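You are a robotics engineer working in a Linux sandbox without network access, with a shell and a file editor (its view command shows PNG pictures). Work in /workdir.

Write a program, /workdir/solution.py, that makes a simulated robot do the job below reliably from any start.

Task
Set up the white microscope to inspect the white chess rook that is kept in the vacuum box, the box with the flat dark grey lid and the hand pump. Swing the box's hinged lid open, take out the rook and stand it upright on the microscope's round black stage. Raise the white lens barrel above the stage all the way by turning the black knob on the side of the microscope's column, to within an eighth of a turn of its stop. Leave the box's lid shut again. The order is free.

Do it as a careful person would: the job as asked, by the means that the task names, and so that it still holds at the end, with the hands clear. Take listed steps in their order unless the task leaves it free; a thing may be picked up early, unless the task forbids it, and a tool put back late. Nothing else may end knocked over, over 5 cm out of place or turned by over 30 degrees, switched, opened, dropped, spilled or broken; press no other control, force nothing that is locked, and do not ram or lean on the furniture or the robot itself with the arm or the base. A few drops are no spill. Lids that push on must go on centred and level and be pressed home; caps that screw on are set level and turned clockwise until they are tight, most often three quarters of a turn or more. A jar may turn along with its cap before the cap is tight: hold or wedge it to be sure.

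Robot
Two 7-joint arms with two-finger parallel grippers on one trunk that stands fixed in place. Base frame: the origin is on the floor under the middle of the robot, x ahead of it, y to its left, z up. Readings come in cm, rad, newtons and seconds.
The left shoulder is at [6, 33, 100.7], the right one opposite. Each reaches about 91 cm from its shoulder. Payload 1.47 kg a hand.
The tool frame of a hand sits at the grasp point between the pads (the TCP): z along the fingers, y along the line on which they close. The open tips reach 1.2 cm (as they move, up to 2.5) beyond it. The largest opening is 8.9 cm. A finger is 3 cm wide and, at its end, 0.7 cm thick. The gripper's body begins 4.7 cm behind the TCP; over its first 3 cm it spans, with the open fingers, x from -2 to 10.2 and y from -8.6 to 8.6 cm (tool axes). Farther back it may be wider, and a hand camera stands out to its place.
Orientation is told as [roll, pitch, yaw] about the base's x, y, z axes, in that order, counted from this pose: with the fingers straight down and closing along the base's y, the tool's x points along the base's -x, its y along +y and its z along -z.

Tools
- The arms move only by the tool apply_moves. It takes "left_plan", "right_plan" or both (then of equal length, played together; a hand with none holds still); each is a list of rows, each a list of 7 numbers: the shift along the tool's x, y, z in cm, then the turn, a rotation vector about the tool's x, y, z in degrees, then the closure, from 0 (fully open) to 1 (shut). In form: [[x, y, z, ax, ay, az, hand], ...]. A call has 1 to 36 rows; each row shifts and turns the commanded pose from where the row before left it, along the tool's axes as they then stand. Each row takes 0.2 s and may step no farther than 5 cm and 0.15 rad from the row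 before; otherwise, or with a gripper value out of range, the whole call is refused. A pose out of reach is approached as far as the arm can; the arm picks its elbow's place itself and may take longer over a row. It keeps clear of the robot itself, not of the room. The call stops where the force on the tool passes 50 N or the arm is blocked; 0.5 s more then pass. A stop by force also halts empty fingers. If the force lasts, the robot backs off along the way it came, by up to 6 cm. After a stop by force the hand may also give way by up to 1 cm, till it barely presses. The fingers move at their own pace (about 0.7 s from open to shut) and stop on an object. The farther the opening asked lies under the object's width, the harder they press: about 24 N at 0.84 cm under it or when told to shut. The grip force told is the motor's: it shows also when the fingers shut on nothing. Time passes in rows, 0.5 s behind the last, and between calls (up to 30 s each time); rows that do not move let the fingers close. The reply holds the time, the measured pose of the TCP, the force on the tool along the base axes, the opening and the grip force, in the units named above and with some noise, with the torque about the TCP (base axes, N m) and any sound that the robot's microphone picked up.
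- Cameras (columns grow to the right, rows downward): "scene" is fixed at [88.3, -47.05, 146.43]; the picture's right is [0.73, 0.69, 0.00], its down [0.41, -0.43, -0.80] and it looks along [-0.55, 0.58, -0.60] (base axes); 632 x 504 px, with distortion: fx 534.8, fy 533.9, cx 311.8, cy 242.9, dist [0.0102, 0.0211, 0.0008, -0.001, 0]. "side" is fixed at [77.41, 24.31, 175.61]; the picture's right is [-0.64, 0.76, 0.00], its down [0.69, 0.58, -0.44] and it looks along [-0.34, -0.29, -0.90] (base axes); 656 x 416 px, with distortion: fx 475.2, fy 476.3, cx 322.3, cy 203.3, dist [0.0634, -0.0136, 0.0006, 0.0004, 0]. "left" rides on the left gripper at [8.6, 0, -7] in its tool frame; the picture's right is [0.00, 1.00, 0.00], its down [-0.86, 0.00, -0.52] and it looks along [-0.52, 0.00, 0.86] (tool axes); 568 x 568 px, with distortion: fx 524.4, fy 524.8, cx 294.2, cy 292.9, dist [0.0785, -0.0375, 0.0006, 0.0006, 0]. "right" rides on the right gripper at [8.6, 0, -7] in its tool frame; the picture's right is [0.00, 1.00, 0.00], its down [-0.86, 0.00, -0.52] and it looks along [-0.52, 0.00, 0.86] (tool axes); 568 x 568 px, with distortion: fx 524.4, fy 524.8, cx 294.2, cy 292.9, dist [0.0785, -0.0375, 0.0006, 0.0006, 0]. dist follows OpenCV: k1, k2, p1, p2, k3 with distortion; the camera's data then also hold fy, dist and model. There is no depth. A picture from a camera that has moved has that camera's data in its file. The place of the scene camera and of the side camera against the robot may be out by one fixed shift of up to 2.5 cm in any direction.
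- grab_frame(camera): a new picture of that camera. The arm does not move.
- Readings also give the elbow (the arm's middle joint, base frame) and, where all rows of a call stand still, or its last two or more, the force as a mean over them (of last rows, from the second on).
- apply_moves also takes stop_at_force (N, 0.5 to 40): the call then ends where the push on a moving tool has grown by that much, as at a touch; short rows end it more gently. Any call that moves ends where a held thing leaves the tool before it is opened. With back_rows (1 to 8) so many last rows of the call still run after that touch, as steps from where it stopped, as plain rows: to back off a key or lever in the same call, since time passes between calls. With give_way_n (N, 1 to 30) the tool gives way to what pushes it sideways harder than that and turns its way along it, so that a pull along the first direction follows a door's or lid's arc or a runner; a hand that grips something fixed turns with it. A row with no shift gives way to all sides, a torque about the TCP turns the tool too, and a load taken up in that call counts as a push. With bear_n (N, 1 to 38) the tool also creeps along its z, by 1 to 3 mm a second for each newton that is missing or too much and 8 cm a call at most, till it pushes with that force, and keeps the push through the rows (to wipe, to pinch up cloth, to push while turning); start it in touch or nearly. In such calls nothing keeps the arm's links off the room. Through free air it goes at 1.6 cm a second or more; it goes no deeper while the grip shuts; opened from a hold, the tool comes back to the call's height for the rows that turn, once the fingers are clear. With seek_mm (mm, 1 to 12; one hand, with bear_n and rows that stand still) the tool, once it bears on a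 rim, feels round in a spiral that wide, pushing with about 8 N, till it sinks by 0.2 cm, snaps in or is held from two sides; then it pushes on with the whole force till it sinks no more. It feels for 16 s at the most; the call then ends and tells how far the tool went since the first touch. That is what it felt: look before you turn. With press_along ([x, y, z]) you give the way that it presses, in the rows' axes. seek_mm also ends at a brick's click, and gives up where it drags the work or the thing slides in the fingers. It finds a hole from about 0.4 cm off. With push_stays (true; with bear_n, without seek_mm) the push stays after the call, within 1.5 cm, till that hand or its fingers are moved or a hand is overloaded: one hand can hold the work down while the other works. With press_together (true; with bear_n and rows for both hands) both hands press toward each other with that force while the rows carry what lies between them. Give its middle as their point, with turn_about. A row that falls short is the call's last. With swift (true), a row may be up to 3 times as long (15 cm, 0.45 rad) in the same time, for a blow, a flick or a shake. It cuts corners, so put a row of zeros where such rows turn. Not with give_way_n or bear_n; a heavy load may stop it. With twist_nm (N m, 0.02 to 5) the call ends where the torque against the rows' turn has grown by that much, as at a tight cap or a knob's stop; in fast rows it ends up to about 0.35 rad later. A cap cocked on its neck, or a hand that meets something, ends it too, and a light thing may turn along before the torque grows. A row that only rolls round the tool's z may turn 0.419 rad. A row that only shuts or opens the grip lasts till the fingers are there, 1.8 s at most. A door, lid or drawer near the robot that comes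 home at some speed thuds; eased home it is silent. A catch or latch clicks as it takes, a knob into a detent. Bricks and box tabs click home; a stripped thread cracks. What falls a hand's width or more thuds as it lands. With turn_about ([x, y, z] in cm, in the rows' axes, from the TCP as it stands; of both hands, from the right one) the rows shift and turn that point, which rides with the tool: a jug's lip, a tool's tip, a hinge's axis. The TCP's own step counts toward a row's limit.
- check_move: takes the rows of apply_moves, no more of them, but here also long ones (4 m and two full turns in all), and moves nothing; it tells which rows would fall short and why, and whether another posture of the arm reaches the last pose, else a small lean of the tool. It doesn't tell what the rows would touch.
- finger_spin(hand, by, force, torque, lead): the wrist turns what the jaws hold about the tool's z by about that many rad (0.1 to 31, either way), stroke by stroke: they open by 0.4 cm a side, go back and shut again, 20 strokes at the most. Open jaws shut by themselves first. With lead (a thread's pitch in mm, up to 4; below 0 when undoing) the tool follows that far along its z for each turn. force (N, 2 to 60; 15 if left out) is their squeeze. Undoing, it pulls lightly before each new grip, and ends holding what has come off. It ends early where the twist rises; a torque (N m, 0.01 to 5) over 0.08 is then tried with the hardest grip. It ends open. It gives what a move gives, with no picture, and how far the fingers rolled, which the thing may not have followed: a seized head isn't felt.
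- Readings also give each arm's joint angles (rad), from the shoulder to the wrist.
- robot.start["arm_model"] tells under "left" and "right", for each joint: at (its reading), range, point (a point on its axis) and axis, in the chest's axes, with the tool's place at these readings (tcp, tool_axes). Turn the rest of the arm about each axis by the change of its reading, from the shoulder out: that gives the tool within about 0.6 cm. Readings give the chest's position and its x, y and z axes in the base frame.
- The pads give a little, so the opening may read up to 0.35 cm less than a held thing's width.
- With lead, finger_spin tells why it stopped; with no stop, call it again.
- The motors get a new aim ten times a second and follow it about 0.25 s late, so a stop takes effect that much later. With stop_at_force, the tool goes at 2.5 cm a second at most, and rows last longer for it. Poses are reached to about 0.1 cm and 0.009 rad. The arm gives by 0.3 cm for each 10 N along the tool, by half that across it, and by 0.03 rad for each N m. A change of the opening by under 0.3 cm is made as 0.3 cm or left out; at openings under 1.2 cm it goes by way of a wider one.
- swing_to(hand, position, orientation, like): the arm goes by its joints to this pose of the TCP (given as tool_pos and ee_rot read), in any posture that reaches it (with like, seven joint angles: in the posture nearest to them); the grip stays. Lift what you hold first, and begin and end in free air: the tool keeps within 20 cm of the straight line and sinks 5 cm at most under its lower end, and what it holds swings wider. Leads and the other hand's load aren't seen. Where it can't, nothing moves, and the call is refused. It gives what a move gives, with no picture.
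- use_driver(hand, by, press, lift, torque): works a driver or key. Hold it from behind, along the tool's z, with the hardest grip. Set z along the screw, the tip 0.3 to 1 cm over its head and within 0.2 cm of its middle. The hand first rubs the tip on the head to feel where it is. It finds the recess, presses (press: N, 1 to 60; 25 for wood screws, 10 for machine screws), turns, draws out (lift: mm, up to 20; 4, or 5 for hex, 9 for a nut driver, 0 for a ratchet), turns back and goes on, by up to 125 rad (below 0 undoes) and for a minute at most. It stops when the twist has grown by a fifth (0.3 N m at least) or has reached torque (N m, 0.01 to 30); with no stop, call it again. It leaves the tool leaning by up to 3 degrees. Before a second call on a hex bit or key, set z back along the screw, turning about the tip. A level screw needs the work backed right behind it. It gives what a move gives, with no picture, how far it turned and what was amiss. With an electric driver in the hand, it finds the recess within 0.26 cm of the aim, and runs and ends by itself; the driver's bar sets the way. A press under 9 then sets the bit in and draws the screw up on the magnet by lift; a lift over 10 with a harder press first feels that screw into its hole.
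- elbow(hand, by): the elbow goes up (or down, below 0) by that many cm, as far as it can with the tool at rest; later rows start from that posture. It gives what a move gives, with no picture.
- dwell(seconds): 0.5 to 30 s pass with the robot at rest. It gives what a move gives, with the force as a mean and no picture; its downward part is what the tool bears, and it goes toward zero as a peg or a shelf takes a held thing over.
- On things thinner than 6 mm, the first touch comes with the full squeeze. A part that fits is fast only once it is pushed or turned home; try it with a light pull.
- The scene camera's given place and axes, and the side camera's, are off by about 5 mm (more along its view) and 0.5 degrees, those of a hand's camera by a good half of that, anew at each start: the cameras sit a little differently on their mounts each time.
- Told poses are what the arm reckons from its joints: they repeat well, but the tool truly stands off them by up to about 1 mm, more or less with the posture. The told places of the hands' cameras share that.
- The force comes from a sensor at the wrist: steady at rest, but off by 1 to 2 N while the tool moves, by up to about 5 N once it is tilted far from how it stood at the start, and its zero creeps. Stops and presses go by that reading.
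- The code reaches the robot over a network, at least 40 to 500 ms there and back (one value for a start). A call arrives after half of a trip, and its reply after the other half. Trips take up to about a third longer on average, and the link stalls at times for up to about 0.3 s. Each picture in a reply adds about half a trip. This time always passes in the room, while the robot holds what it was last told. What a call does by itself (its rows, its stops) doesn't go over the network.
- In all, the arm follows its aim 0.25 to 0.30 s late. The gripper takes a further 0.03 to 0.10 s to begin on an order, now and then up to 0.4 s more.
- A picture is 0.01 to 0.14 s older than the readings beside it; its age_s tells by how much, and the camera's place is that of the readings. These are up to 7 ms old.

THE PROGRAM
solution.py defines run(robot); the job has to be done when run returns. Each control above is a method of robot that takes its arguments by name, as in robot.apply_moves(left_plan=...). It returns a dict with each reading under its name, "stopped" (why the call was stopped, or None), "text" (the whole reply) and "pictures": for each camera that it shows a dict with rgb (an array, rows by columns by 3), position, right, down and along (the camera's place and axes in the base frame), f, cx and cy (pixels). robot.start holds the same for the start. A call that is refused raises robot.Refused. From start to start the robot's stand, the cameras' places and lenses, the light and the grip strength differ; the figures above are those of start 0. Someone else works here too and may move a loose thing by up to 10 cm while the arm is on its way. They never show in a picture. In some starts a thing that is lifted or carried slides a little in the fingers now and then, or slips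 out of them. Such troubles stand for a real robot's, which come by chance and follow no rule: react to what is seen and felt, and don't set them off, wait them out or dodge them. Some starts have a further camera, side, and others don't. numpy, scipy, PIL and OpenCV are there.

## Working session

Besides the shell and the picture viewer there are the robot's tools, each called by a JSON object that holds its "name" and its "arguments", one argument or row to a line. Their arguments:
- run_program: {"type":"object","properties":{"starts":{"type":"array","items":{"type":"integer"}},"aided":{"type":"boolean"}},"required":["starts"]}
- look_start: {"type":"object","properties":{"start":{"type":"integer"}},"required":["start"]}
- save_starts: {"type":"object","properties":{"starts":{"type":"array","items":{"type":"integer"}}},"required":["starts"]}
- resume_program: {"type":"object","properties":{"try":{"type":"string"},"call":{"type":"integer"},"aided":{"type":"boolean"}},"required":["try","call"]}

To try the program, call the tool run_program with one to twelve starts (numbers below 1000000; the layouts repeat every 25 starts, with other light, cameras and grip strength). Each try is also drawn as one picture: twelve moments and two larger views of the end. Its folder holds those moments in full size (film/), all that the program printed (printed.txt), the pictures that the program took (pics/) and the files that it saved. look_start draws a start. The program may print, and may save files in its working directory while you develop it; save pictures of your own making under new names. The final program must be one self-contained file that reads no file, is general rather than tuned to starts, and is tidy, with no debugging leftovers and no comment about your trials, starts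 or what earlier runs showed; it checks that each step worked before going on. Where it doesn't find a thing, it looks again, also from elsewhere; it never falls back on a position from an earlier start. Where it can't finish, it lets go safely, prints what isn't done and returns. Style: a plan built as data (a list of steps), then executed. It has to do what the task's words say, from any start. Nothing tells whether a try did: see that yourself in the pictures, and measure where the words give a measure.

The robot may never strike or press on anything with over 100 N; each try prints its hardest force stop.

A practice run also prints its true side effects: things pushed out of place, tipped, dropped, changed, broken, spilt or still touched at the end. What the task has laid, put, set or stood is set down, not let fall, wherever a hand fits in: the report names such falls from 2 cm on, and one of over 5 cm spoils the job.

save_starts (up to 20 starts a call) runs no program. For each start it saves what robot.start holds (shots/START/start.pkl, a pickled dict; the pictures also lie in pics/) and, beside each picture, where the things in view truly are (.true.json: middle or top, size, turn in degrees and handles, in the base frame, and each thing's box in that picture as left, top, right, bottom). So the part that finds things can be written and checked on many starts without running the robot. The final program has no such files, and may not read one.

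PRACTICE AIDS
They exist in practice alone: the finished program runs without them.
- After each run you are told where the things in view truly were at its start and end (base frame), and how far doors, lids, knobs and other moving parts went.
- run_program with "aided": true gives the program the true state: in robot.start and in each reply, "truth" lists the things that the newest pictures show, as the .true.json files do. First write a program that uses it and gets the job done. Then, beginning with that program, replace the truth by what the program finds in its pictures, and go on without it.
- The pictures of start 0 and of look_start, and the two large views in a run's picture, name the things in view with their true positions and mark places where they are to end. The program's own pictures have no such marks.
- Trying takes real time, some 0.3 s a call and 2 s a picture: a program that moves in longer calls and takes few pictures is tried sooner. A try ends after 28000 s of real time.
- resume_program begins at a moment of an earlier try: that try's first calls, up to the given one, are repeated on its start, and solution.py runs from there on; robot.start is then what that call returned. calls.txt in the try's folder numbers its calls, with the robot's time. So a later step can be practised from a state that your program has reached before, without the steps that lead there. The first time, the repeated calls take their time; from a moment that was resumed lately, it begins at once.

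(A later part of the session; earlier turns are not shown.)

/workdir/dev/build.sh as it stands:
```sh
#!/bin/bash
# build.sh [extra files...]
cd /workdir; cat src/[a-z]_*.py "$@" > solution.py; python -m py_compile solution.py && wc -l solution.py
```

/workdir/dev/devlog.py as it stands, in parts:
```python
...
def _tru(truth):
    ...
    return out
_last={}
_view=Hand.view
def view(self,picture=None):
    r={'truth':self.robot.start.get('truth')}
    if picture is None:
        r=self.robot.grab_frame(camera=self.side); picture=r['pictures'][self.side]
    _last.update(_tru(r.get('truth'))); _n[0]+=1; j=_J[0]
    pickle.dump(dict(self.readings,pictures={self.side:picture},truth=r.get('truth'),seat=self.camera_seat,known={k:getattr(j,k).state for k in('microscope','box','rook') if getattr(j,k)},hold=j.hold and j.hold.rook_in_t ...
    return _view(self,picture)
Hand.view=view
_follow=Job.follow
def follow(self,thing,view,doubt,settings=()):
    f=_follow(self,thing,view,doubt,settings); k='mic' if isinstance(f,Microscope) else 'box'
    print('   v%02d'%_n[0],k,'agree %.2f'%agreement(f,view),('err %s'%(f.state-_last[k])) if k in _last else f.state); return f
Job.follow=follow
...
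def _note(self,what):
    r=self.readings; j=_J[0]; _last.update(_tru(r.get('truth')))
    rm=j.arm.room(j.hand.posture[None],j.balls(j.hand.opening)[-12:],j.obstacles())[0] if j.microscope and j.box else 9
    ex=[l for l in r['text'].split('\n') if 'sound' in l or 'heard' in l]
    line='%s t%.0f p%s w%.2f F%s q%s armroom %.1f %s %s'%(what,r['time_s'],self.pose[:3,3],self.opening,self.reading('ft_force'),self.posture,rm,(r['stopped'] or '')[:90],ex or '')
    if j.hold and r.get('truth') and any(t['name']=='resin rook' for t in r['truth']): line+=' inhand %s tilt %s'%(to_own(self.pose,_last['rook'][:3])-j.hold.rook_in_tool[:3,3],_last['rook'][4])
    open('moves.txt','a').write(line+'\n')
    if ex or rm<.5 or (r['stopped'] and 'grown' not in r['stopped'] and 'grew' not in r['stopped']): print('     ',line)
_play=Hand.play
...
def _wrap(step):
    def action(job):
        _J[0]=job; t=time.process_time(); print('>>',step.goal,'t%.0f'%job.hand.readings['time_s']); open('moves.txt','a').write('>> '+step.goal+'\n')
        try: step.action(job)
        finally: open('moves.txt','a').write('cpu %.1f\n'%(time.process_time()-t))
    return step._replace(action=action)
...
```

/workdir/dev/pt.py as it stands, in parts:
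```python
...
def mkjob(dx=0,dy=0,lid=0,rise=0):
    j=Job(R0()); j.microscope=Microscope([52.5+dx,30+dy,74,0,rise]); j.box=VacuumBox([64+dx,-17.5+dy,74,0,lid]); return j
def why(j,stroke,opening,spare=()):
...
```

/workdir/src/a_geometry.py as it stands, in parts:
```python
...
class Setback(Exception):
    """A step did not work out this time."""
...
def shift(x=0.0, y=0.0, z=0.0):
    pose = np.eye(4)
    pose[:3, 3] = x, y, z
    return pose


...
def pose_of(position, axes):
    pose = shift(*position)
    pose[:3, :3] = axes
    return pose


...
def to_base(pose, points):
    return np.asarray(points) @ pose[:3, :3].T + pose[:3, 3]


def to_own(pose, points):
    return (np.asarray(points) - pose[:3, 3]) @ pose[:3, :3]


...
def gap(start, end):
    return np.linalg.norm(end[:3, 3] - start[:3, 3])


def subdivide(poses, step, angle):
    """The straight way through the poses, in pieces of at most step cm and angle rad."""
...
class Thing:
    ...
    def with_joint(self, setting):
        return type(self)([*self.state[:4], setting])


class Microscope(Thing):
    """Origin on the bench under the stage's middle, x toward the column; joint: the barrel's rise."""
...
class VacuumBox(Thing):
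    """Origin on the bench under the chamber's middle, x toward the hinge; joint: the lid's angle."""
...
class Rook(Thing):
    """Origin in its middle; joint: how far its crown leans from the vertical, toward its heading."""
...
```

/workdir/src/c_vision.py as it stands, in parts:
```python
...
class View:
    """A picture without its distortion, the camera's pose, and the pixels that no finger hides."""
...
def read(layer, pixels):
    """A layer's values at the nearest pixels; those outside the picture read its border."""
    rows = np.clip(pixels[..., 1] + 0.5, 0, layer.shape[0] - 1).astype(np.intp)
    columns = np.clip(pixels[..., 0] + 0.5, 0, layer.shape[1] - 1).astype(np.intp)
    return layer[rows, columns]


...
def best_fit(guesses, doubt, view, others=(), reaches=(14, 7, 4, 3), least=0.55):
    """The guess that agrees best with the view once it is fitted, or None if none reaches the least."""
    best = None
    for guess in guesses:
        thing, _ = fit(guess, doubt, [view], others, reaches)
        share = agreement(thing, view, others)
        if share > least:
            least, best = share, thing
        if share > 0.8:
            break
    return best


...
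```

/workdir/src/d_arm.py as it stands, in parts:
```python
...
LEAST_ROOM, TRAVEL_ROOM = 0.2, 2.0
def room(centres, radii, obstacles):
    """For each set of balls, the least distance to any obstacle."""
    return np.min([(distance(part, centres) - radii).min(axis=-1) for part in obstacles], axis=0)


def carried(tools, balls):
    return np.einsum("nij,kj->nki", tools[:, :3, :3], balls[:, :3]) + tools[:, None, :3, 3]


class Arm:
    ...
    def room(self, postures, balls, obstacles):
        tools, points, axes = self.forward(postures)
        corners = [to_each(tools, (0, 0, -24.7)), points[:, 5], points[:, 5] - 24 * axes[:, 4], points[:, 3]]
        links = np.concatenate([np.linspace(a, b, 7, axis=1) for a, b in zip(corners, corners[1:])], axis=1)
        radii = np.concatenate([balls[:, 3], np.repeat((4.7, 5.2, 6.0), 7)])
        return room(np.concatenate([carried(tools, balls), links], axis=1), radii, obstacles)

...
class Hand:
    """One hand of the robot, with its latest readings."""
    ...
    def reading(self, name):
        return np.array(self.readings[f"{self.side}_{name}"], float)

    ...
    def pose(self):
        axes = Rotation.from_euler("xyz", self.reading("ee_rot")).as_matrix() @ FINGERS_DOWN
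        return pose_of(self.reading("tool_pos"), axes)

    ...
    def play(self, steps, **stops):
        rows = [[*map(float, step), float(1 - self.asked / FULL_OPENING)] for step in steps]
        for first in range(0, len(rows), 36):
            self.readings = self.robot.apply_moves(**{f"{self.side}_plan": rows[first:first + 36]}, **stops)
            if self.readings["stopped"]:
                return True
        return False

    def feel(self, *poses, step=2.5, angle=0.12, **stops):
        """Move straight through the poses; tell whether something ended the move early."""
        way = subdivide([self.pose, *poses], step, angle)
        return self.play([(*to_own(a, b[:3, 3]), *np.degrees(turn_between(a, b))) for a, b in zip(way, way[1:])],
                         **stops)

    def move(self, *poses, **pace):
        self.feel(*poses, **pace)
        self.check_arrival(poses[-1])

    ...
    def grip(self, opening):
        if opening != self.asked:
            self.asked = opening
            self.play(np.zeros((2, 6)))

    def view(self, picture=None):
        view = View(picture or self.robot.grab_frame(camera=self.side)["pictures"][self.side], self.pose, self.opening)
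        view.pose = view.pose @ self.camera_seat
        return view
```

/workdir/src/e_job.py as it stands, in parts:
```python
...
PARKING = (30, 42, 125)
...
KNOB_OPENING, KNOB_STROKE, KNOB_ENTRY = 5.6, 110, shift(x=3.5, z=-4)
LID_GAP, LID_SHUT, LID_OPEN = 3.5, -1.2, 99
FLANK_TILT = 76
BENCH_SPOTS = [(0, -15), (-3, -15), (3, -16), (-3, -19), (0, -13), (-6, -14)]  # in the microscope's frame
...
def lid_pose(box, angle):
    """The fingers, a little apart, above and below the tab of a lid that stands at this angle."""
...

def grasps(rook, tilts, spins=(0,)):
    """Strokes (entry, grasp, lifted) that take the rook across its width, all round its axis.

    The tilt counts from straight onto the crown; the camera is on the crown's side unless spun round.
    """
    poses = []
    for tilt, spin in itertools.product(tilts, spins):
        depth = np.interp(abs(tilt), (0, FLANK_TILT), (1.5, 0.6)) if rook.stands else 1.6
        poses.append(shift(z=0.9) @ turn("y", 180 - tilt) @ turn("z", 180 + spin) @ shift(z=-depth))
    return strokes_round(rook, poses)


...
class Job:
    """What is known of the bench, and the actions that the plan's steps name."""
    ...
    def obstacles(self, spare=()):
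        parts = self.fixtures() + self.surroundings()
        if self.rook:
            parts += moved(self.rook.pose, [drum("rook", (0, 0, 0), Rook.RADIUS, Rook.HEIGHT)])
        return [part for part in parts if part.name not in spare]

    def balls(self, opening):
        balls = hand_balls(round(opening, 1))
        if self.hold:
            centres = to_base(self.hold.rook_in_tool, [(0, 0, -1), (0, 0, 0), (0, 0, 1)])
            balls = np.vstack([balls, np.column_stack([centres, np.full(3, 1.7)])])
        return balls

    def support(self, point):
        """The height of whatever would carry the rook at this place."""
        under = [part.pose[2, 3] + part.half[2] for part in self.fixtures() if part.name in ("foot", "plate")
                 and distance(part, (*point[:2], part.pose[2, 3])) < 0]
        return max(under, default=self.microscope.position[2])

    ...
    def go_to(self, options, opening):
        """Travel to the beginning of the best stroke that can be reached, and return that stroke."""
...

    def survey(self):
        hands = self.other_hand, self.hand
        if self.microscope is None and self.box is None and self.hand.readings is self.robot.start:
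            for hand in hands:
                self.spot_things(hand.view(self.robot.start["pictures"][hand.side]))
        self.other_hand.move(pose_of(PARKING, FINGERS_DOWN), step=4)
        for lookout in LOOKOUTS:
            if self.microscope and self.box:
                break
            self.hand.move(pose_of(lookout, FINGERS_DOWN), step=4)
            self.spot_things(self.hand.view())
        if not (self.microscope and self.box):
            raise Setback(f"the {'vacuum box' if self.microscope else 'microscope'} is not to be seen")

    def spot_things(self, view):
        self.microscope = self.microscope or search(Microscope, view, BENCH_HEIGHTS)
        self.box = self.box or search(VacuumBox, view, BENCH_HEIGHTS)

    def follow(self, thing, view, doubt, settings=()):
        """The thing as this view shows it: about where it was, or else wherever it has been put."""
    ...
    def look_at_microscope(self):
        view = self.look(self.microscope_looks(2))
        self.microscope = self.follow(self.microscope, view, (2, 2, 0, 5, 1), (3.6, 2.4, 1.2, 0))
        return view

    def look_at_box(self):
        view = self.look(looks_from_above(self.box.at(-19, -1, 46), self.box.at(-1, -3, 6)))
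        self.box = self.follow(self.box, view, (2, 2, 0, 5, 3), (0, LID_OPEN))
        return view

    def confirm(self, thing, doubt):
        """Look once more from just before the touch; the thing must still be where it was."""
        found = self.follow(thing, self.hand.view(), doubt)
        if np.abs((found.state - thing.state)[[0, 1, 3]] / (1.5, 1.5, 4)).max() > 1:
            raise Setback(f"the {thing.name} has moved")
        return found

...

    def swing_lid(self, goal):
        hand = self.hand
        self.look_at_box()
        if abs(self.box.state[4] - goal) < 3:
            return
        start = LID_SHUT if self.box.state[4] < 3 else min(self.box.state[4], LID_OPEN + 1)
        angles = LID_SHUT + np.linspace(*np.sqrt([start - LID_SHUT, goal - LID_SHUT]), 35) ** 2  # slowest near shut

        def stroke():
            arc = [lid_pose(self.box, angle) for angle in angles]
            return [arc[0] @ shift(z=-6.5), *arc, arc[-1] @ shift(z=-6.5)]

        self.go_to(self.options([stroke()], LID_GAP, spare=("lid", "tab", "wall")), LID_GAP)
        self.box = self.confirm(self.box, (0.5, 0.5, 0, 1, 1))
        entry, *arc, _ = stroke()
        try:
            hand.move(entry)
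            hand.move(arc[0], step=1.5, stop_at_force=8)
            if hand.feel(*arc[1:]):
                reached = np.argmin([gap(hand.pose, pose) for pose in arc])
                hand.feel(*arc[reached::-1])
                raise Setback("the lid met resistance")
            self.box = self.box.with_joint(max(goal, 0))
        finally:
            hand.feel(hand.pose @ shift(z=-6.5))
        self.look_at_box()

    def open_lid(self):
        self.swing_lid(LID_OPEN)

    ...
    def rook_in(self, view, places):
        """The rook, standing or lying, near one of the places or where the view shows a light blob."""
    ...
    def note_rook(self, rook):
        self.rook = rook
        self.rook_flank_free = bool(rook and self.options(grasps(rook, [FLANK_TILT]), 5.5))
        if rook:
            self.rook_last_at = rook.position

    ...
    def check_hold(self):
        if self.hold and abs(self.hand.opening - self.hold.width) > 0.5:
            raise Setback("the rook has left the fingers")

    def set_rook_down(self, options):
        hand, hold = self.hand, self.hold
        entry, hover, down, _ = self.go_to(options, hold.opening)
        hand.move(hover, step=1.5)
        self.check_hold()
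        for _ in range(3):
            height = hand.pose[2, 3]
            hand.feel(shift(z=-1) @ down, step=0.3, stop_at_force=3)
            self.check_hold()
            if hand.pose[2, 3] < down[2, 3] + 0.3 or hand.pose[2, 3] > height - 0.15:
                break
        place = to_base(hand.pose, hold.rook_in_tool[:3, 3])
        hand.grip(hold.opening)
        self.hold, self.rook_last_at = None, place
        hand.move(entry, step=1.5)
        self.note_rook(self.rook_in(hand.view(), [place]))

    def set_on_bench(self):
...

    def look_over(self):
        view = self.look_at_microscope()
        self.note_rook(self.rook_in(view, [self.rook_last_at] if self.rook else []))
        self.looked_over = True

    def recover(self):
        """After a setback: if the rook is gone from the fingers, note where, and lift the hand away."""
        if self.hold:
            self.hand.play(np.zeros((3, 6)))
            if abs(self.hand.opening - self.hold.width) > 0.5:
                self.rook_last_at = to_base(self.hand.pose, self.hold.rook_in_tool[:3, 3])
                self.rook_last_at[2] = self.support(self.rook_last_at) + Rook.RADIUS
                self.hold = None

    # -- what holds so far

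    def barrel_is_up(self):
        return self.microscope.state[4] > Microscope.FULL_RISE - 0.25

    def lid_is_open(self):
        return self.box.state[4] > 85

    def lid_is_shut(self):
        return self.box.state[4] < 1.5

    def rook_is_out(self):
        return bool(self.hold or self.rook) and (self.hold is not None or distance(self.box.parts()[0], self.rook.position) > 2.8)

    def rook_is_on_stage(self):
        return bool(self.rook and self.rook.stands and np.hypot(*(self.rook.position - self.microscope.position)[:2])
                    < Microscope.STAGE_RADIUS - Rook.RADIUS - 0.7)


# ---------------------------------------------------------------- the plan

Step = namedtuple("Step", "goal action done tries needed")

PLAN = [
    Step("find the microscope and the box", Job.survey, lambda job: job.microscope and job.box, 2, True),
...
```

```bash
cd /workdir; python - <<'E'
s=open('src/e_job.py').read()
def rep(a,b,cnt=1):
    global s
    assert s.count(a)>=1,a
    s=s.replace(a,b)
rep('''LID_GAP, LID_SHUT, LID_OPEN = 3.5, -1.2, 99
''','''LID_GAP, LID_SHUT, LID_OPEN = 3.5, -1.2, 98.5
''')
rep('''def grasps(rook, tilts''','''def lid_stroke(box, goal):
    """Entry, arc and exit that take the lid to the goal, slowest where it is nearly shut."""
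    start = LID_SHUT if box.state[4] < 3 else box.state[4] - 0.5
    arc = [lid_pose(box, LID_SHUT + root ** 2) for root in np.linspace(*np.sqrt([start - LID_SHUT, goal - LID_SHUT]), 35)]
    return [arc[0] @ shift(z=-6.5), *arc, arc[-1] @ shift(z=-6.5)]


def lid_opening(angle):
    """The fingers come to and leave a raised lid wider apart than they carry it."""
    return LID_GAP + 2 * (angle > 30)


def grasps(rook, tilts''')
a=s.index('    def swing_lid(self, goal):'); b=s.index('    def open_lid(self):')
s=s[:a]+'''    def swing_lid(self, goal):
        hand = self.hand
        self.look_at_box()
        angle = self.box.state[4]
        if abs(angle - max(goal, 0)) < 1.5:
            return
        options = self.options([lid_stroke(self.box, goal)], LID_GAP, spare=("lid", "gasket", "tab", "wall"))
        self.go_to(options, lid_opening(angle))
        self.box = self.confirm(self.box, (0.5, 0.5, 0, 1, 1), angle + np.array([-1.5, 1.5, 3]))
        entry, *arc, _ = lid_stroke(self.box, goal)
        try:
            hand.move(entry)
            hand.move(arc[0], step=1.5, stop_at_force=8)
            hand.grip(LID_GAP)
            if hand.feel(*arc[1:]):
                reached = np.argmin([gap(hand.pose, pose) for pose in arc])
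                hand.feel(*arc[reached::-1])
                raise Setback("the lid met resistance")
            self.box = self.box.with_joint(max(goal, 0))
        finally:
            hand.grip(lid_opening(self.box.state[4]))
            hand.feel(hand.pose @ shift(z=-6.5))
        self.look_at_box()

'''+s[b:]
rep('''    def confirm(self, thing, doubt):''','''    def confirm(self, thing, doubt, settings=()):''')
rep('''self.follow(thing, self.hand.view(), doubt)''','''self.follow(thing, self.hand.view(), doubt, settings)''')
a=s.index('    def survey(self):'); b=s.index('        self.other_hand.move(pose_of(PARKING')
s=s[:a]+'''    def survey(self):
        for hand in self.other_hand, self.hand:
            self.spot_things(hand.view())
'''+s[b:]
rep('''        hand.move(hover, step=1.5)
        self.check_hold()
''','''        hand.feel(hover, step=1.5, stop_at_force=6)
        self.check_hold()
        if np.linalg.norm((hand.pose - hover)[:2, 3]) > 1:
            hand.feel(entry)
            raise Setback("something is in the rook's way")
''')
a=s.index('    def look_over(self):'); b=s.index('    # -- what holds so far')
s=s[:a]+'''    def look_over(self):
        self.note_rook(self.rook_in(self.look_at_microscope(), [self.rook_last_at]))
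        self.looked_over = True

    # -- after a setback

    def take_stock(self):
        """If the rook is gone from the fingers, note where it should have landed and get away from there."""
        hand, hold = self.hand, self.hold
        if hold:
            hand.play(np.zeros((3, 6)))
            if abs(hand.opening - hold.width) > 0.5:
                x, y, _ = to_base(hand.pose, hold.rook_in_tool[:3, 3])
                self.hold, self.rook_last_at = None, np.array([x, y, self.support((x, y)) + Rook.RADIUS])
                hand.grip(hold.opening)
                self.back_off()

    def back_off(self):
        """Draw the hand back or up, whichever leaves it more room."""
        here = self.hand.pose
        ways = [[here, shift(z=up) @ here @ shift(z=-back)] for up, back in ((3, 6), (0, 6), (6, 0))]
        rooms = [room(carried(np.array(subdivide(way, 2, 1)[1:]), self.balls(self.hand.opening)),
                      self.balls(self.hand.opening)[:, 3], self.obstacles()).min() for way in ways]
        self.hand.feel(ways[np.argmax(np.minimum(rooms, TRAVEL_ROOM))][1], stop_at_force=8)

    def let_go(self):
        """Put a rook that is still held down at the nearest free place."""
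        self.set_on_bench()

'''+s[b:]
a=s.index('    def rook_is_out(self):'); b=s.index('    def rook_is_on_stage(self):')
s=s[:a]+'''    def rook_is_accessible(self):
        """The lid is open, or the rook has been seen outside the box."""
        return self.lid_is_open() or (self.rook_last_at is not None and
                                      np.abs(to_own(self.box.frame, self.rook_last_at)[:2]).max() > VacuumBox.INSIDE)

'''+s[b:]
a=s.index('Step = namedtuple("Step"')
s=s[:a]+'''Step = namedtuple("Step", "goal action done tries")

PLAN = [
    Step("find the microscope and the box", Job.survey, lambda job: job.microscope and job.box, 2),
    Step("check the hand camera", Job.check_camera, lambda job: job.camera_checked, 3),
    Step("raise the barrel", Job.raise_barrel, Job.barrel_is_up, 4),
    Step("open the lid", Job.open_lid, Job.rook_is_accessible, 4),
    Step("find the rook", Job.find_rook, lambda job: job.rook or job.hold, 10),
    Step("take the rook from above", Job.take_from_above,
         lambda job: job.hold or job.rook_flank_free or job.rook_is_on_stage(), 10),
    Step("set the rook on the bench", Job.set_on_bench, lambda job: not job.hold or job.hold.by_flank, 8),
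    Step("take the rook by its flank", Job.take_by_flank, lambda job: job.hold or job.rook_is_on_stage(), 10),
    Step("stand the rook on the stage", Job.set_on_stage, Job.rook_is_on_stage, 8),
    Step("shut the lid", Job.shut_lid, Job.lid_is_shut, 4),
    Step("look the result over", Job.look_over, lambda job: job.looked_over, 4),
]

GIVING_UP = [
    Step("put the rook down", Job.let_go, lambda job: not job.hold, 3),
    Step("shut the lid", Job.shut_lid, lambda job: not job.box or job.lid_is_shut(), 2),
]


def execute(job, plan):
    """Work on the first step whose goal does not hold, until all hold or one has used up its tries."""
    tries = {step: step.tries for step in plan}
    while step := next((step for step in plan if not step.done(job)), None):
        if tries[step] == 0:
            print(f"Giving up: cannot {step.goal}.")
            return False
        tries[step] -= 1
        job.looked_over = False
        try:
            step.action(job)
        except (Setback, job.robot.Refused) as setback:
            print(f"Could not {step.goal}: {setback}.")
            job.take_stock()
    return True


def run(robot):
    job = Job(robot)
    if execute(job, PLAN):
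        print("Done: the barrel is up, the rook stands on the stage and the lid is shut.")
    else:
        execute(job, GIVING_UP)
        print("Not done:", "; ".join(job.shortfalls()))
'''
rep('''    def rook_is_on_stage(self):
        return bool(self.rook and self.rook.stands and np.hypot(*(self.rook.position - self.microscope.position)[:2])
                    < Microscope.STAGE_RADIUS - Rook.RADIUS - 0.7)
''','''    def rook_is_on_stage(self):
        return bool(self.rook and self.rook.stands and np.hypot(*(self.rook.position - self.microscope.position)[:2])
                    < Microscope.STAGE_RADIUS - Rook.RADIUS - 0.7)

    def shortfalls(self):
        results = {"the barrel is not raised": self.microscope and self.barrel_is_up(),
                   "the rook is not on the stage": self.rook_is_on_stage(),
                   "the lid is not shut": self.box and self.lid_is_shut()}
        return [text for text, holds in results.items() if not holds] or ["the result is unchecked"]
''')
open('src/e_job.py','w').write(s)
s=open('src/d_arm.py').read()
rep('''    def view(self, picture=None):
        view = View(picture or self.robot.grab_frame(camera=self.side)["pictures"][self.side], self.pose, self.opening)
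''','''    def view(self):
        view = View(self.robot.grab_frame(camera=self.side)["pictures"][self.side], self.pose, self.opening)
''')
open('src/d_arm.py','w').write(s)
s=open('src/c_vision.py').read()
rep("if share > 0.8:","if share > 0.88:")
open('src/c_vision.py','w').write(s)
s=open('dev/devlog.py').read()
a=s.index('def view(self,picture=None):'); b=s.index('Hand.view=view')
s=s[:a]+'''def view(self):
    r=self.robot.grab_frame(camera=self.side); picture=r['pictures'][self.side]
    _last.update(_tru(r.get('truth'))); _n[0]+=1; j=_J[0]
    pickle.dump(dict(self.readings,pictures={self.side:picture},truth=r.get('truth'),seat=self.camera_seat,known={k:getattr(j,k).state for k in('microscope','box','rook') if getattr(j,k)},hold=j.hold and j.hold.rook_in_tool),open('v%02d.pkl'%_n[0],'wb'))
    v=View(picture,self.pose,self.opening); v.pose=v.pose@self.camera_seat
    return v
'''+s[b:]
# quiet: details go to moves.txt, stdout only gets the notable
s=s.replace("print('   v%02d'","_log('   v%02d'").replace("print('>>',step.goal,'t%.0f'%job.hand.readings['time_s']); ","").replace("print('     ',line)","print('     ',line[:200])")
s=s.replace("_last={}","_last={}\ndef _log(*a): open('moves.txt','a').write(' '.join(map(str,a))+'\\n')")
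s=s.replace("if ex or rm<.5 or (r['stopped'] and 'grown' not in r['stopped'] and 'grew' not in r['stopped'])","if ex or (r['stopped'] and not any(w in r['stopped'] for w in('grown','grew','as was asked')))")
s+="GIVING_UP=[_wrap(s) for s in GIVING_UP]\n"
open('dev/devlog.py','w').write(s)
E
dev/build.sh dev/devlog.py
```

```text
1273 solution.py
```

{"name": "run_program", "arguments": {
  "starts": [0,2],
  "aided": true
}}

```text
start 0: the program ran to its end; ended at 238 s after 116 calls; force stops 0; side effects: none; picture: runs/010_start0/film.png
truly, at the start (base frame, cm): vacuum box lid middle [63.8, -17.5, 84.7], turned to -0.0 degrees (shut 0.0, open 100.0); microscope stage top [52.5, 30.0, 77.0], turned -90.0 degrees; microscope focus knob middle [63.0, 25.3, 89.0], turned to 300.0 degrees (shut 0.0, open 300.0); microscope head middle [54.2, 30.0, 88.6], slid to 3.6 (shut 0.0, open 3.7)
truly, at the end (base frame, cm): vacuum box lid middle [63.9, -17.5, 84.7], turned to -0.0 degrees (shut 0.0, open 100.0); resin rook middle [52.5, 30.0, 79.6], turned -36.0 degrees; microscope stage top [52.5, 30.0, 77.0], turned -90.0 degrees; microscope focus knob middle [63.0, 25.3, 89.0], turned to 2.4 degrees (shut 0.0, open 300.0); microscope head middle [54.2, 30.0, 92.2], slid to 0.03 (shut 0.0, open 3.7); microscope middle [54.0, 30.0, 92.7], turned -90.0 degrees; microscope power switch middle [44.9, 22.8, 78.3], turned to -24.0 degrees (shut -24.0, open 24.0); microscope cord middle [70.4, 20.8, 74.9]; microscope plug middle [80.0, 22.0, 75.3], turned -90.0 degrees; insert press power switch middle [88.4, 2.2, 79.5], turned to -24.0 degrees (shut -24.0, open 24.0); white test lead middle [70.1, 37.4, 74.3]; insert press handle middle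 [95.3, 9.0, 95.7], slid to -0.0 (shut 0.0, open 6.2); green test lead middle [77.1, 37.4, 74.3]; vacuum box middle [64.1, -21.0, 80.5], turned -90.0 degrees; insert press middle [96.0, 9.0, 88.5], turned -90.0 degrees; white lead first plug middle [72.2, 49.8, 74.6], turned 0.0 degrees
truly, parts that move: vacuum box lid turns from 0 (shut) to 100 (open) degrees: -0 at the start, -0 to 97.8 on the way, -0 at the end; microscope focus knob turns from 0 (shut) to 300 (open) degrees: 300 at the start, 2.4 to 300 on the way, 2.4 at the end; microscope head slides from 0 (shut) to 37 (open) mm: 36 at the start, 0.3 to 36 on the way, 0.3 at the end; microscope power switch turns from -24 (shut) to 24 (open) degrees: -24 at the start, -24 to -24 on the way, -24 at the end; insert press power switch turns from -24 (shut) to 24 (open) degrees: -24 at the start, -24 to -24 on the way, -24 at the end; insert press handle slides from 0 (shut) to 62 (open) mm: -0 at the start, -0 to -0 on the way, -0 at the end; white lead first plug latch tab turns from 0 (shut) to 7 (open) degrees: -0 at the start, -0 to -0 on the way, -0 at the end; green lead first plug latch tab turns from 0 (shut) to 7 (open) degrees: -0 at the start, -0 to -0 on the way, -0 at the end
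      play34  t221 p[ 50.39 -17.05  85.65] w3.47 F[0.  0.4 0.3] q[ 0.26  0.01  0.13  2.54 -2.27  0.41  0.99] armroom 7.9  ['heard: thud']
Done: the barrel is up, the rook stands on the stage and the lid is shut.

start 2: the program ran to its end; ended at 75 s after 46 calls; force stops 0; side effects: none; picture: runs/010_start2/film.png
truly, at the start (base frame, cm): vacuum box lid middle [58.8, -27.5, 84.7], turned to -0.0 degrees (shut 0.0, open 100.0); resin rook middle [59.0, -27.5, 78.2], turned -90.0 degrees; microscope stage top [47.5, 20.0, 77.0], turned -90.0 degrees; microscope focus knob middle [58.0, 15.3, 89.0], turned to 300.0 degrees (shut 0.0, open 300.0); microscope head middle [49.2, 20.0, 88.6], slid to 3.6 (shut 0.0, open 3.7)
truly, at the end (base frame, cm): vacuum box lid middle [58.8, -27.5, 84.7], turned to -0.0 degrees (shut 0.0, open 100.0); resin rook middle [59.0, -27.5, 78.2], turned -90.0 degrees; microscope stage top [47.5, 20.0, 77.0], turned -90.0 degrees; microscope focus knob middle [58.0, 15.3, 89.0], turned to 1.6 degrees (shut 0.0, open 300.0); vacuum pump handle middle [66.0, -44.0, 90.0], slid to -0.0 (shut 0.0, open 7.0); vacuum box vent button middle [50.5, -43.7, 79.4], slid to -0.0 (shut 0.0, open 0.3); vacuum box middle [59.0, -31.0, 80.5], turned -90.0 degrees; microscope head middle [49.2, 20.0, 92.2], slid to 0.02 (shut 0.0, open 3.7)
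truly, parts that move: vacuum box lid turns from 0 (shut) to 100 (open) degrees: -0 at the start, -0 to -0 on the way, -0 at the end; microscope focus knob turns from 0 (shut) to 300 (open) degrees: 300 at the start, 1.6 to 300 on the way, 1.6 at the end; microscope head slides from 0 (shut) to 37 (open) mm: 36 at the start, 0.2 to 36 on the way, 0.2 at the end; microscope power switch turns from -24 (shut) to 24 (open) degrees: -24 at the start, -24 to -24 on the way, -24 at the end; insert press power switch turns from -24 (shut) to 24 (open) degrees: -24 at the start, -24 to -24 on the way, -24 at the end; insert press handle slides from 0 (shut) to 62 (open) mm: -0 at the start, -0 to -0 on the way, -0 at the end; white lead first plug latch tab turns from 0 (shut) to 7 (open) degrees: -0 at the start, -0 to -0 on the way, -0 at the end; white lead second plug latch tab turns from 0 (shut) to 7 (open) degrees: -0 at the start, -0 to -0 on the way, -0 at the end
Could not open the lid: there is no clear way for the arm.
Could not open the lid: there is no clear way for the arm.
Could not open the lid: there is no clear way for the arm.
Could not open the lid: there is no clear way for the arm.
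Giving up: cannot open the lid.
Not done: the rook is not on the stage
```

```bash
cd /workdir; grep -A30 ">> open the lid" runs/010_start0/moves.txt | grep -v swing | head -12 | cut -c1-200;  grep -A30 ">> shut the lid" runs/010_start0/moves.txt | cut -c1-200; tail -12 runs/010_start2/moves.txt | cut -c1-200
cat > /tmp/a.py <<'E'
exec(open('/workdir/dev/pt.py').read())
for dx,dy in ((0,0),(-5,-10),(0,-5),(-5,0)):
    j=mkjob(dx,dy); print(dx,dy, len(j.options([lid_stroke(j.box,LID_OPEN)],LID_GAP,spare=("lid","gasket","tab","wall"))))
j=mkjob(-5,-10); why(j,lid_stroke(j.box,LID_OPEN),3.5,("lid","gasket","tab","wall"))
E
python /tmp/a.py
```

```text
>> open the lid
   v09 box agree 0.90 err [-0.05  0.04  0.01 -0.22 -0.8 ]
play2  t79 p[ 50.78 -21.95 111.35] w3.54 F[ 0.5 -0.5  0.3] q[ 0.14 -0.22 -0.09  1.95  0.42  1.26 -2.19] armroom 20.0  
   v10 box agree 0.72 err [-0.15  0.44  0.01 -0.45 -0.08]
play1  t88 p[ 44.91 -16.94  89.66] w3.54 F[-0.1  0.2 -0.3] q[ 0.39 -0.27  0.04  2.72 -2.01  0.37  0.76] armroom 14.1  
play5 {'stop_at_force': 8} t92 p[ 50.06 -17.04  85.59] w3.54 F[-0.4  0.1 -0.5] q[ 0.39  0.01  0.01  2.54 -2.26  0.41  0.98] armroom 7.5  
play34  t99 p[ 79.37 -17.14 110.02] w3.54 F[-0.3 -0.1 -0.1] q[ 0.34  0.66 -0.17  0.95 -0.02  1.03 -1.32] armroom 11.6  
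play2  t101 p[ 79.37 -17.14 109.99] w5.51 F[-0.4  0.2 -0.7] q[ 0.34  0.65 -0.17  0.95 -0.02  1.03 -1.32] armroom 7.4  
play3  t102 p[ 76.06 -17.12 115.67] w5.51 F[-0.4  0.2 -0.6] q[ 0.36  0.54 -0.17  0.98 -0.04  1.12 -1.31] armroom 13.8  
play2  t108 p[ 49.03 -22.16 110.65] w8.87 F[ 0.4  0.1 -0.2] q[ 0.24 -0.46 -0.16  2.28  0.5   0.92 -1.82] armroom 17.3  
   v11 box agree 0.90 err [-0.02  0.08  0.01 -0.15  0.12]
cpu 2.0
>> shut the lid
swing dq0.02 t192 p[54.87 14.24 95.49] w4.73 F[ 0.9 -0.2  0.6] q[ 0.64  0.47 -0.09  1.81  1.73  0.91 -2.33] armroom 10.1  
swing dq0.01 t193 p[ 55.2    2.69 102.98] w4.73 F[0.5 0.1 0.7] q[ 0.5   0.16 -0.12  1.97  1.33  0.92 -2.17] armroom 19.5  
swing dq0.08 t196 p[ 53.22  -9.89 107.72] w4.73 F[1.  0.2 0.7] q[ 0.42 -0.14 -0.19  2.12  0.93  0.93 -2.01] armroom 19.0  
swing dq0.00 t198 p[ 49.26 -22.44 110.6 ] w4.73 F[0.1 0.3 0.1] q[ 0.18 -0.45 -0.12  2.27  0.53  0.94 -1.85] armroom 17.2  
play2  t200 p[ 49.26 -22.61 110.6 ] w8.87 F[0.2 0.2 0.3] q[ 0.18 -0.45 -0.12  2.27  0.53  0.94 -1.86] armroom 17.1  
   v17 box agree 0.90 err [ 0.03  0.09  0.01 -0.21  0.3 ]
play2  t202 p[ 49.26 -22.61 110.61] w5.47 F[ 0.  -0.1  0.3] q[ 0.18 -0.45 -0.12  2.27  0.53  0.94 -1.86] armroom 17.1  
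swing dq0.06 t205 p[ 63.49 -20.7  115.51] w5.47 F[0.3 0.2 0.4] q[ 0.17  0.04 -0.02  1.64  0.2   1.02 -1.58] armroom 22.1  
swing dq0.02 t206 p[ 76.01 -17.47 115.56] w5.47 F[0.3 0.4 0.2] q[ 0.28  0.52 -0.05  1.   -0.12  1.11 -1.29] armroom 13.8  
   v18 box agree 0.84 err [ 0.11  0.29  0.01 -0.41 -0.51]
play1  t209 p[ 75.77 -17.27 115.5 ] w5.47 F[-0.2  0.1  0. ] q[ 0.29  0.51 -0.05  1.02 -0.12  1.1  -1.28] armroom 13.7  
play5 {'stop_at_force': 8} t212 p[ 79.03 -17.28 109.95] w5.47 F[0.5 0.4 0. ] q[ 0.27  0.62 -0.04  1.01 -0.12  1.   -1.29] armroom 7.2  
play2  t214 p[ 79.03 -17.29 109.94] w3.47 F[0.2 0.3 0. ] q[ 0.27  0.62 -0.04  1.01 -0.12  1.   -1.29] armroom 7.3  
play34  t221 p[ 50.39 -17.05  85.65] w3.47 F[0.  0.4 0.3] q[ 0.26  0.01  0.13  2.54 -2.27  0.41  0.99] armroom 7.9  ['heard: thud']
play3  t223 p[ 45.16 -17.02  89.64] w3.47 F[-0.1  0.3 -0.3] q[ 0.27 -0.27  0.16  2.71 -2.02  0.34  0.78] armroom 14.1  
swing dq0.01 t224 p[ 46.94 -17.68  99.56] w3.47 F[-0.5  0.3 -0.5] q[ 0.29 -0.49  0.13  2.69 -1.43  0.37  0.91] armroom 19.1  
swing dq0.01 t226 p[ 46.06 -18.66 109.07] w3.47 F[-0.2  0.3  0.1] q[ 0.28 -0.72  0.11  2.68 -0.84  0.39  1.04] armroom 19.9  
play2  t228 p[ 46.05 -18.66 109.04] w8.87 F[-0.4  0.4  0.1] q[ 0.28 -0.72  0.12  2.68 -0.84  0.39  1.04] armroom 19.8  
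   v19 box agree 0.93 err [ 0.25  0.32  0.01 -0.09 -1.27]
cpu 1.8
>> look the result over
swing dq0.01 t230 p[ 49.26 -17.89 105.29] w8.87 F[-0.1  0.3  0.2] q[ 0.27 -0.47  0.13  2.49 -0.41  0.54  0.47] armroom 19.2  
swing dq0.01 t231 p[ 50.68 -14.6  100.19] w8.87 F[ 0.3 -0.1  0.6] q[ 0.3  -0.23  0.1   2.31 -0.02  0.69 -0.07] armroom 20.1  
swing dq0.08 t233 p[50.97 -8.54 95.72] w8.87 F[ 0.8 -0.4  0.3] q[ 0.37  0.02  0.03  2.12  0.39  0.84 -0.64] armroom 18.1  
swing dq0.01 t235 p[51.62 -0.96 93.22] w8.84 F[ 1.3 -0.1  0.7] q[ 0.3   0.27  0.09  1.93  0.8   0.99 -1.19] armroom 13.3  
swing dq0.02 t236 p[54.07  6.31 92.93] w8.87 F[ 1.1 -0.3  0.7] q[ 0.31  0.51  0.08  1.75  1.22  1.15 -1.76] armroom 9.5  
swing dq0.03 t238 p[59.09 11.34 93.88] w8.84 F[1.4 0.1 1.4] q[ 0.28  0.76  0.13  1.55  1.6   1.28 -2.31] armroom 4.9  
   v20 mic agree 0.94 err [-0.    0.    0.01  0.09 -0.01]
   v20 rook [52.47 30.01 79.61  0.    0.  ] score 0.72 0.75 true [ 52.5  30.   79.6 -36.    0. ]
cpu 4.5
>> open the lid
swing dq0.01 t72 p[ 45.73 -32.1  111.22] w8.89 F[-0.2  0.2  0. ] q[ 0.17 -0.37 -0.33  2.05  0.34  1.37 -2.35] armroom 19.9  
   v10 box agree 0.90 err [-0.07  0.03 -0.08 -0.04 -1.6 ]
cpu 0.6
>> open the lid
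swing dq0.00 t73 p[ 45.74 -32.12 111.24] w8.89 F[-0.1 -0.1 -0.3] q[ 0.16 -0.37 -0.33  2.05  0.34  1.37 -2.35] armroom 19.9  
   v11 box agree 0.90 err [-0.07  0.04 -0.08 -0.03 -1.6 ]
cpu 0.6
>> open the lid
swing dq0.00 t74 p[ 45.74 -32.12 111.24] w8.89 F[-0.2  0.1 -0.1] q[ 0.16 -0.37 -0.33  2.05  0.34  1.37 -2.35] armroom 19.9  
   v12 box agree 0.90 err [-0.07  0.04 -0.08 -0.03 -1.59]
cpu 0.6
0 0 1
-5 -10 0
0 -5 1
-5 0 1
 hand [(3.04, 'clutter', [-1.2, -2.1, 2.1, 0.4]), (6.87, 'plate', [-1.2, -2.1, 2.1, 0.4]), (8.13, 'bench', [0.0, -5.8, -4.2, 1.5])]
   [ 0.24 -0.59 -0.21  2.94 -2.41  0.18  0.79] [ 0.66  0.28 -0.69  1.42  0.19  0.97 -1.59] True False [(14.4, 'clutter'), (16.3, 'bench')] wrist [ 23.95 -32.84 109.08]
   [ 0.24 -0.59 -0.21  2.94 -2.41  0.18  0.79] [ 0.66  0.28 -0.68  1.42  0.19  0.97 -1.59] True False [(14.4, 'clutter'), (16.3, 'bench')] wrist [ 23.96 -32.83 109.09]
   [ 0.24 -0.59 -0.21  2.94 -2.41  0.18  0.79] [ 0.65  0.28 -0.68  1.42  0.18  0.97 -1.59] True False [(14.4, 'clutter'), (16.3, 'bench')] wrist [ 23.96 -32.82 109.1 ]
   [-0.46 -0.71  0.63  3.08 -0.45 -0.5  -0.83] [ 0.32  0.24 -0.26  1.42  0.02  0.96 -1.5 ] False False [(8.6, 'mast'), (16.3, 'bench')] wrist [ 20.86 -30.46 105.38]
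   [ 0.24 -0.59 -0.21  2.94 -2.41  0.18  0.79] [ 0.66  0.28 -0.69  1.42  0.19  0.97 -1.59] True False [(14.4, 'clutter'), (16.3, 'bench')] wrist [ 23.95 -32.84 109.09]
   [ 0.24 -0.59 -0.21  2.94 -2.41  0.18  0.79] [ 0.66  0.28 -0.69  1.42  0.19  0.97 -1.59] True False [(14.4, 'clutter'), (16.3, 'bench')] wrist [ 23.95 -32.84 109.08]
   [ 0.29 -0.4   0.32  3.08  0.68 -0.6  -1.68] [-0.75  0.41  1.11  1.4  -0.56  1.06 -1.18] False False [(12.0, 'mast'), (15.6, 'bench')] wrist [ 19.   -24.18 102.2 ]
   [-0.49 -0.71  0.65  3.08 -0.48 -0.51 -0.8 ] [ 0.35  0.24 -0.31  1.42  0.04  0.96 -1.51] False False [(8.2, 'mast'), (16.3, 'bench')] wrist [ 20.91 -30.66 105.3 ]
   [-0.34 -0.65  0.82  2.85  2.88  0.07  2.42] [-0.01  0.69  0.38  0.69  2.76 -1.26  1.83] True False [(8.6, 'mast'), (16.4, 'bench')] wrist [ 23.73 -21.84 108.82]
```

View /workdir/runs/010_start0/film.png

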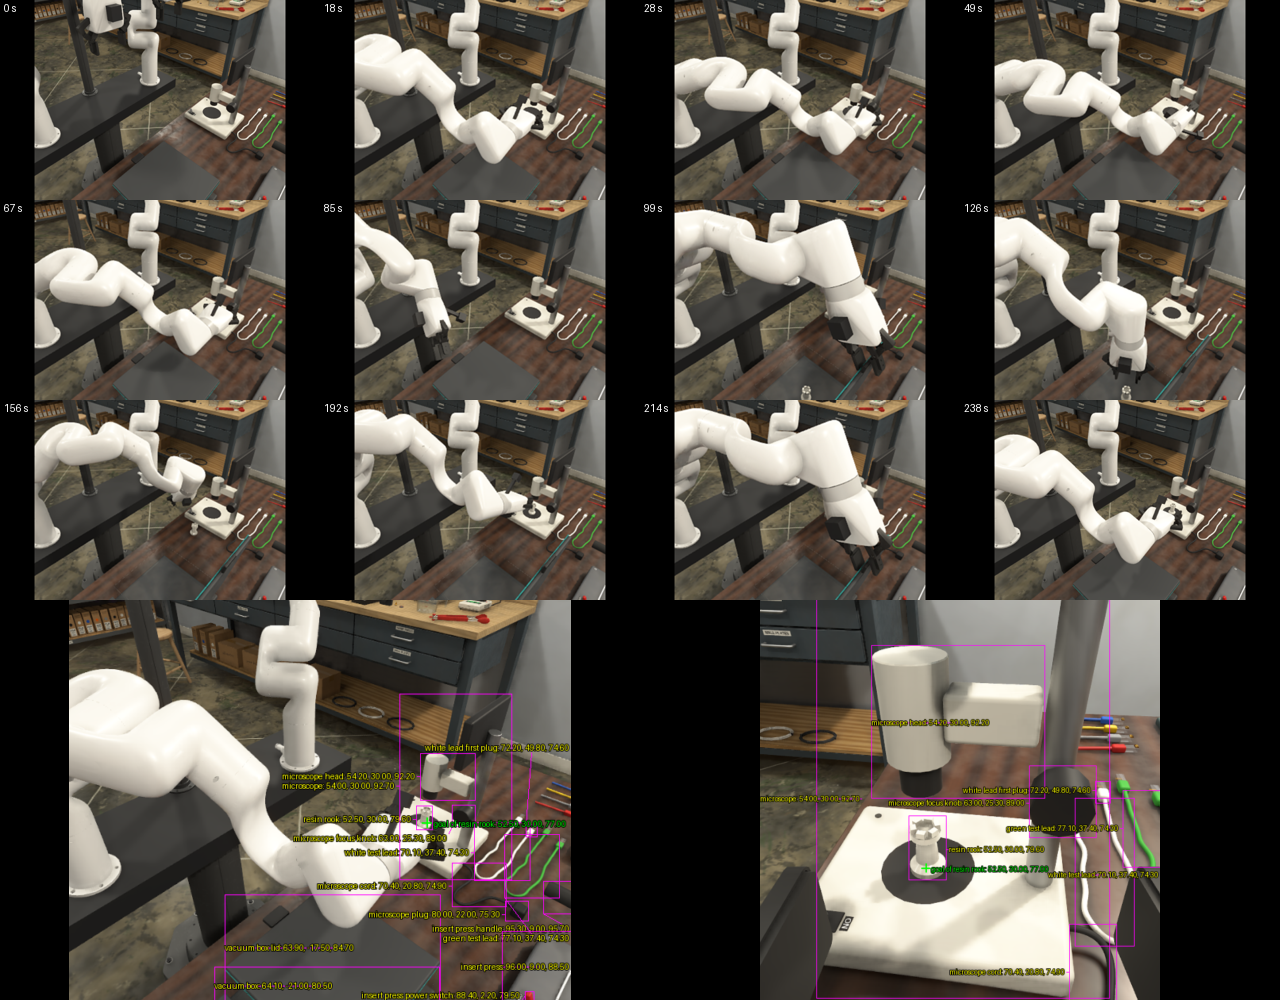

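```bash
cd /workdir; grep -n "" runs/010_start0/calls.txt | sed -n 98,108p | cut -c1-160
cat > /tmp/t.py <<'E'

def run(robot):
    np.set_printoptions(suppress=True,precision=2)
    hand=Hand(robot,'right'); hand.asked=3.5
    box=VacuumBox([64.1+.11,-17.5+.29,74.01,-.41,97.3])
    entry,*arc,_=lid_stroke(box,LID_SHUT)
    angs=LID_SHUT+np.linspace(*np.sqrt([96.8-LID_SHUT,0]),35)**2
    k=1
    for e in (4,8,14,20,24,27,29,31,33,35):
        hand.feel(*arc[k:e]); k=e
        r=hand.readings
        print('%.1f'%angs[e-1],[t['now'] for t in r['truth'] if t['name']=='vacuum box lid'],[l for l in r['text'].split('\n') if 'heard' in l],hand.reading('ft_force'))
E
dev/build.sh /tmp/t.py
```

```text
98:98 204.6 s swing_to
99:99 206.2 s swing_to
100:100 206.5 s grab_frame
101:101 208.9 s apply_moves
102:102 212.3 s apply_moves
103:103 213.6 s apply_moves
104:104 221.2 s apply_moves
105:105 222.6 s apply_moves
106:106 224.4 s swing_to
107:107 226.2 s swing_to
108:108 227.7 s apply_moves
1222 solution.py
```

{"name": "resume_program", "arguments": {
  "try": "010_start0",
  "call": 103,
  "aided": true
}}

```text
start 0: the program ran to its end; ended at 230 s after 10 calls; force stops 0; side effects: none; picture: runs/011_start0/film.png
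truly, at the start (base frame, cm): vacuum box lid middle [63.8, -17.5, 84.7], turned to -0.0 degrees (shut 0.0, open 100.0); microscope stage top [52.5, 30.0, 77.0], turned -90.0 degrees; microscope focus knob middle [63.0, 25.3, 89.0], turned to 300.0 degrees (shut 0.0, open 300.0); microscope head middle [54.2, 30.0, 88.6], slid to 3.6 (shut 0.0, open 3.7)
truly, at the end (base frame, cm): vacuum box lid middle [63.9, -17.5, 84.7], turned to -0.0 degrees (shut 0.0, open 100.0); resin rook middle [52.5, 30.0, 79.6], turned -36.0 degrees; microscope stage top [52.5, 30.0, 77.0], turned -90.0 degrees; microscope focus knob middle [63.0, 25.3, 89.0], turned to 2.4 degrees (shut 0.0, open 300.0); vacuum box middle [64.1, -21.0, 80.5], turned -90.0 degrees; vacuum box vent button middle [55.6, -33.7, 79.4], slid to -0.0 (shut 0.0, open 0.3); vacuum pump handle middle [71.1, -34.0, 90.0], slid to -0.0 (shut 0.0, open 7.0); keystone jack middle [71.6, -42.0, 75.5], turned -98.0 degrees; keystone jack middle [71.7, -45.1, 75.5], turned -107.0 degrees; keystone jack middle [76.8, -42.2, 75.5], turned -108.0 degrees; keystone jack middle [72.1, -48.7, 75.5], turned -114.0 degrees; keystone jack middle [76.6, -45.4, 75.5], turned -97.0 degrees; jacks bin middle [76.5, -46.0, 76.2], turned -90.0 degrees; microscope power switch middle [44.9, 22.8, 78.3], turned to -24.0 degrees (shut -24.0, open 24.0); microscope head middle [54.2, 30.0, 92.2], slid to 0.03 (shut 0.0, open 3.7); keystone jack middle [77.0, -49.1, 75.5], turned -65.0 degrees
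truly, parts that move: vacuum box lid turns from 0 (shut) to 100 (open) degrees: -0 at the start, -0 to 97.8 on the way, -0 at the end; microscope focus knob turns from 0 (shut) to 300 (open) degrees: 300 at the start, 2.4 to 300 on the way, 2.4 at the end; microscope head slides from 0 (shut) to 37 (open) mm: 36 at the start, 0.3 to 36 on the way, 0.3 at the end; microscope power switch turns from -24 (shut) to 24 (open) degrees: -24 at the start, -24 to -24 on the way, -24 at the end; insert press power switch turns from -24 (shut) to 24 (open) degrees: -24 at the start, -24 to -24 on the way, -24 at the end; insert press handle slides from 0 (shut) to 62 (open) mm: -0 at the start, -0 to -0 on the way, -0 at the end; vacuum pump handle slides from 0 (shut) to 70 (open) mm: -0 at the start, -0 to -0 on the way, -0 at the end; vacuum box vent button slides from 0 (shut) to 3 (open) mm: -0 at the start, -0 to -0 on the way, -0 at the end
80.3 [83.0] [] [ 0.2  0.3 -0.1]
60.6 [61.3] [] [-0.5  0.1 -0.6]
36.2 [36.5] [] [-1.3  0.4 -0.4]
17.9 [18.2] [] [-1.8 -0.5 -1.2]
9.1 [9.3] [] [-0.6  0.4 -1.5]
4.2 [4.7] [] [-1.9  0.  -1. ]
1.9 [2.3] [] [-0.5 -0.6 -0.9]
0.2 [0.6] [] [-2.1  1.1 -1.2]
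-0.9 [-0.0] [] [-0.1  0.4  0.1]
-1.2 [-0.0] [] [0.  0.5 0.3]
```

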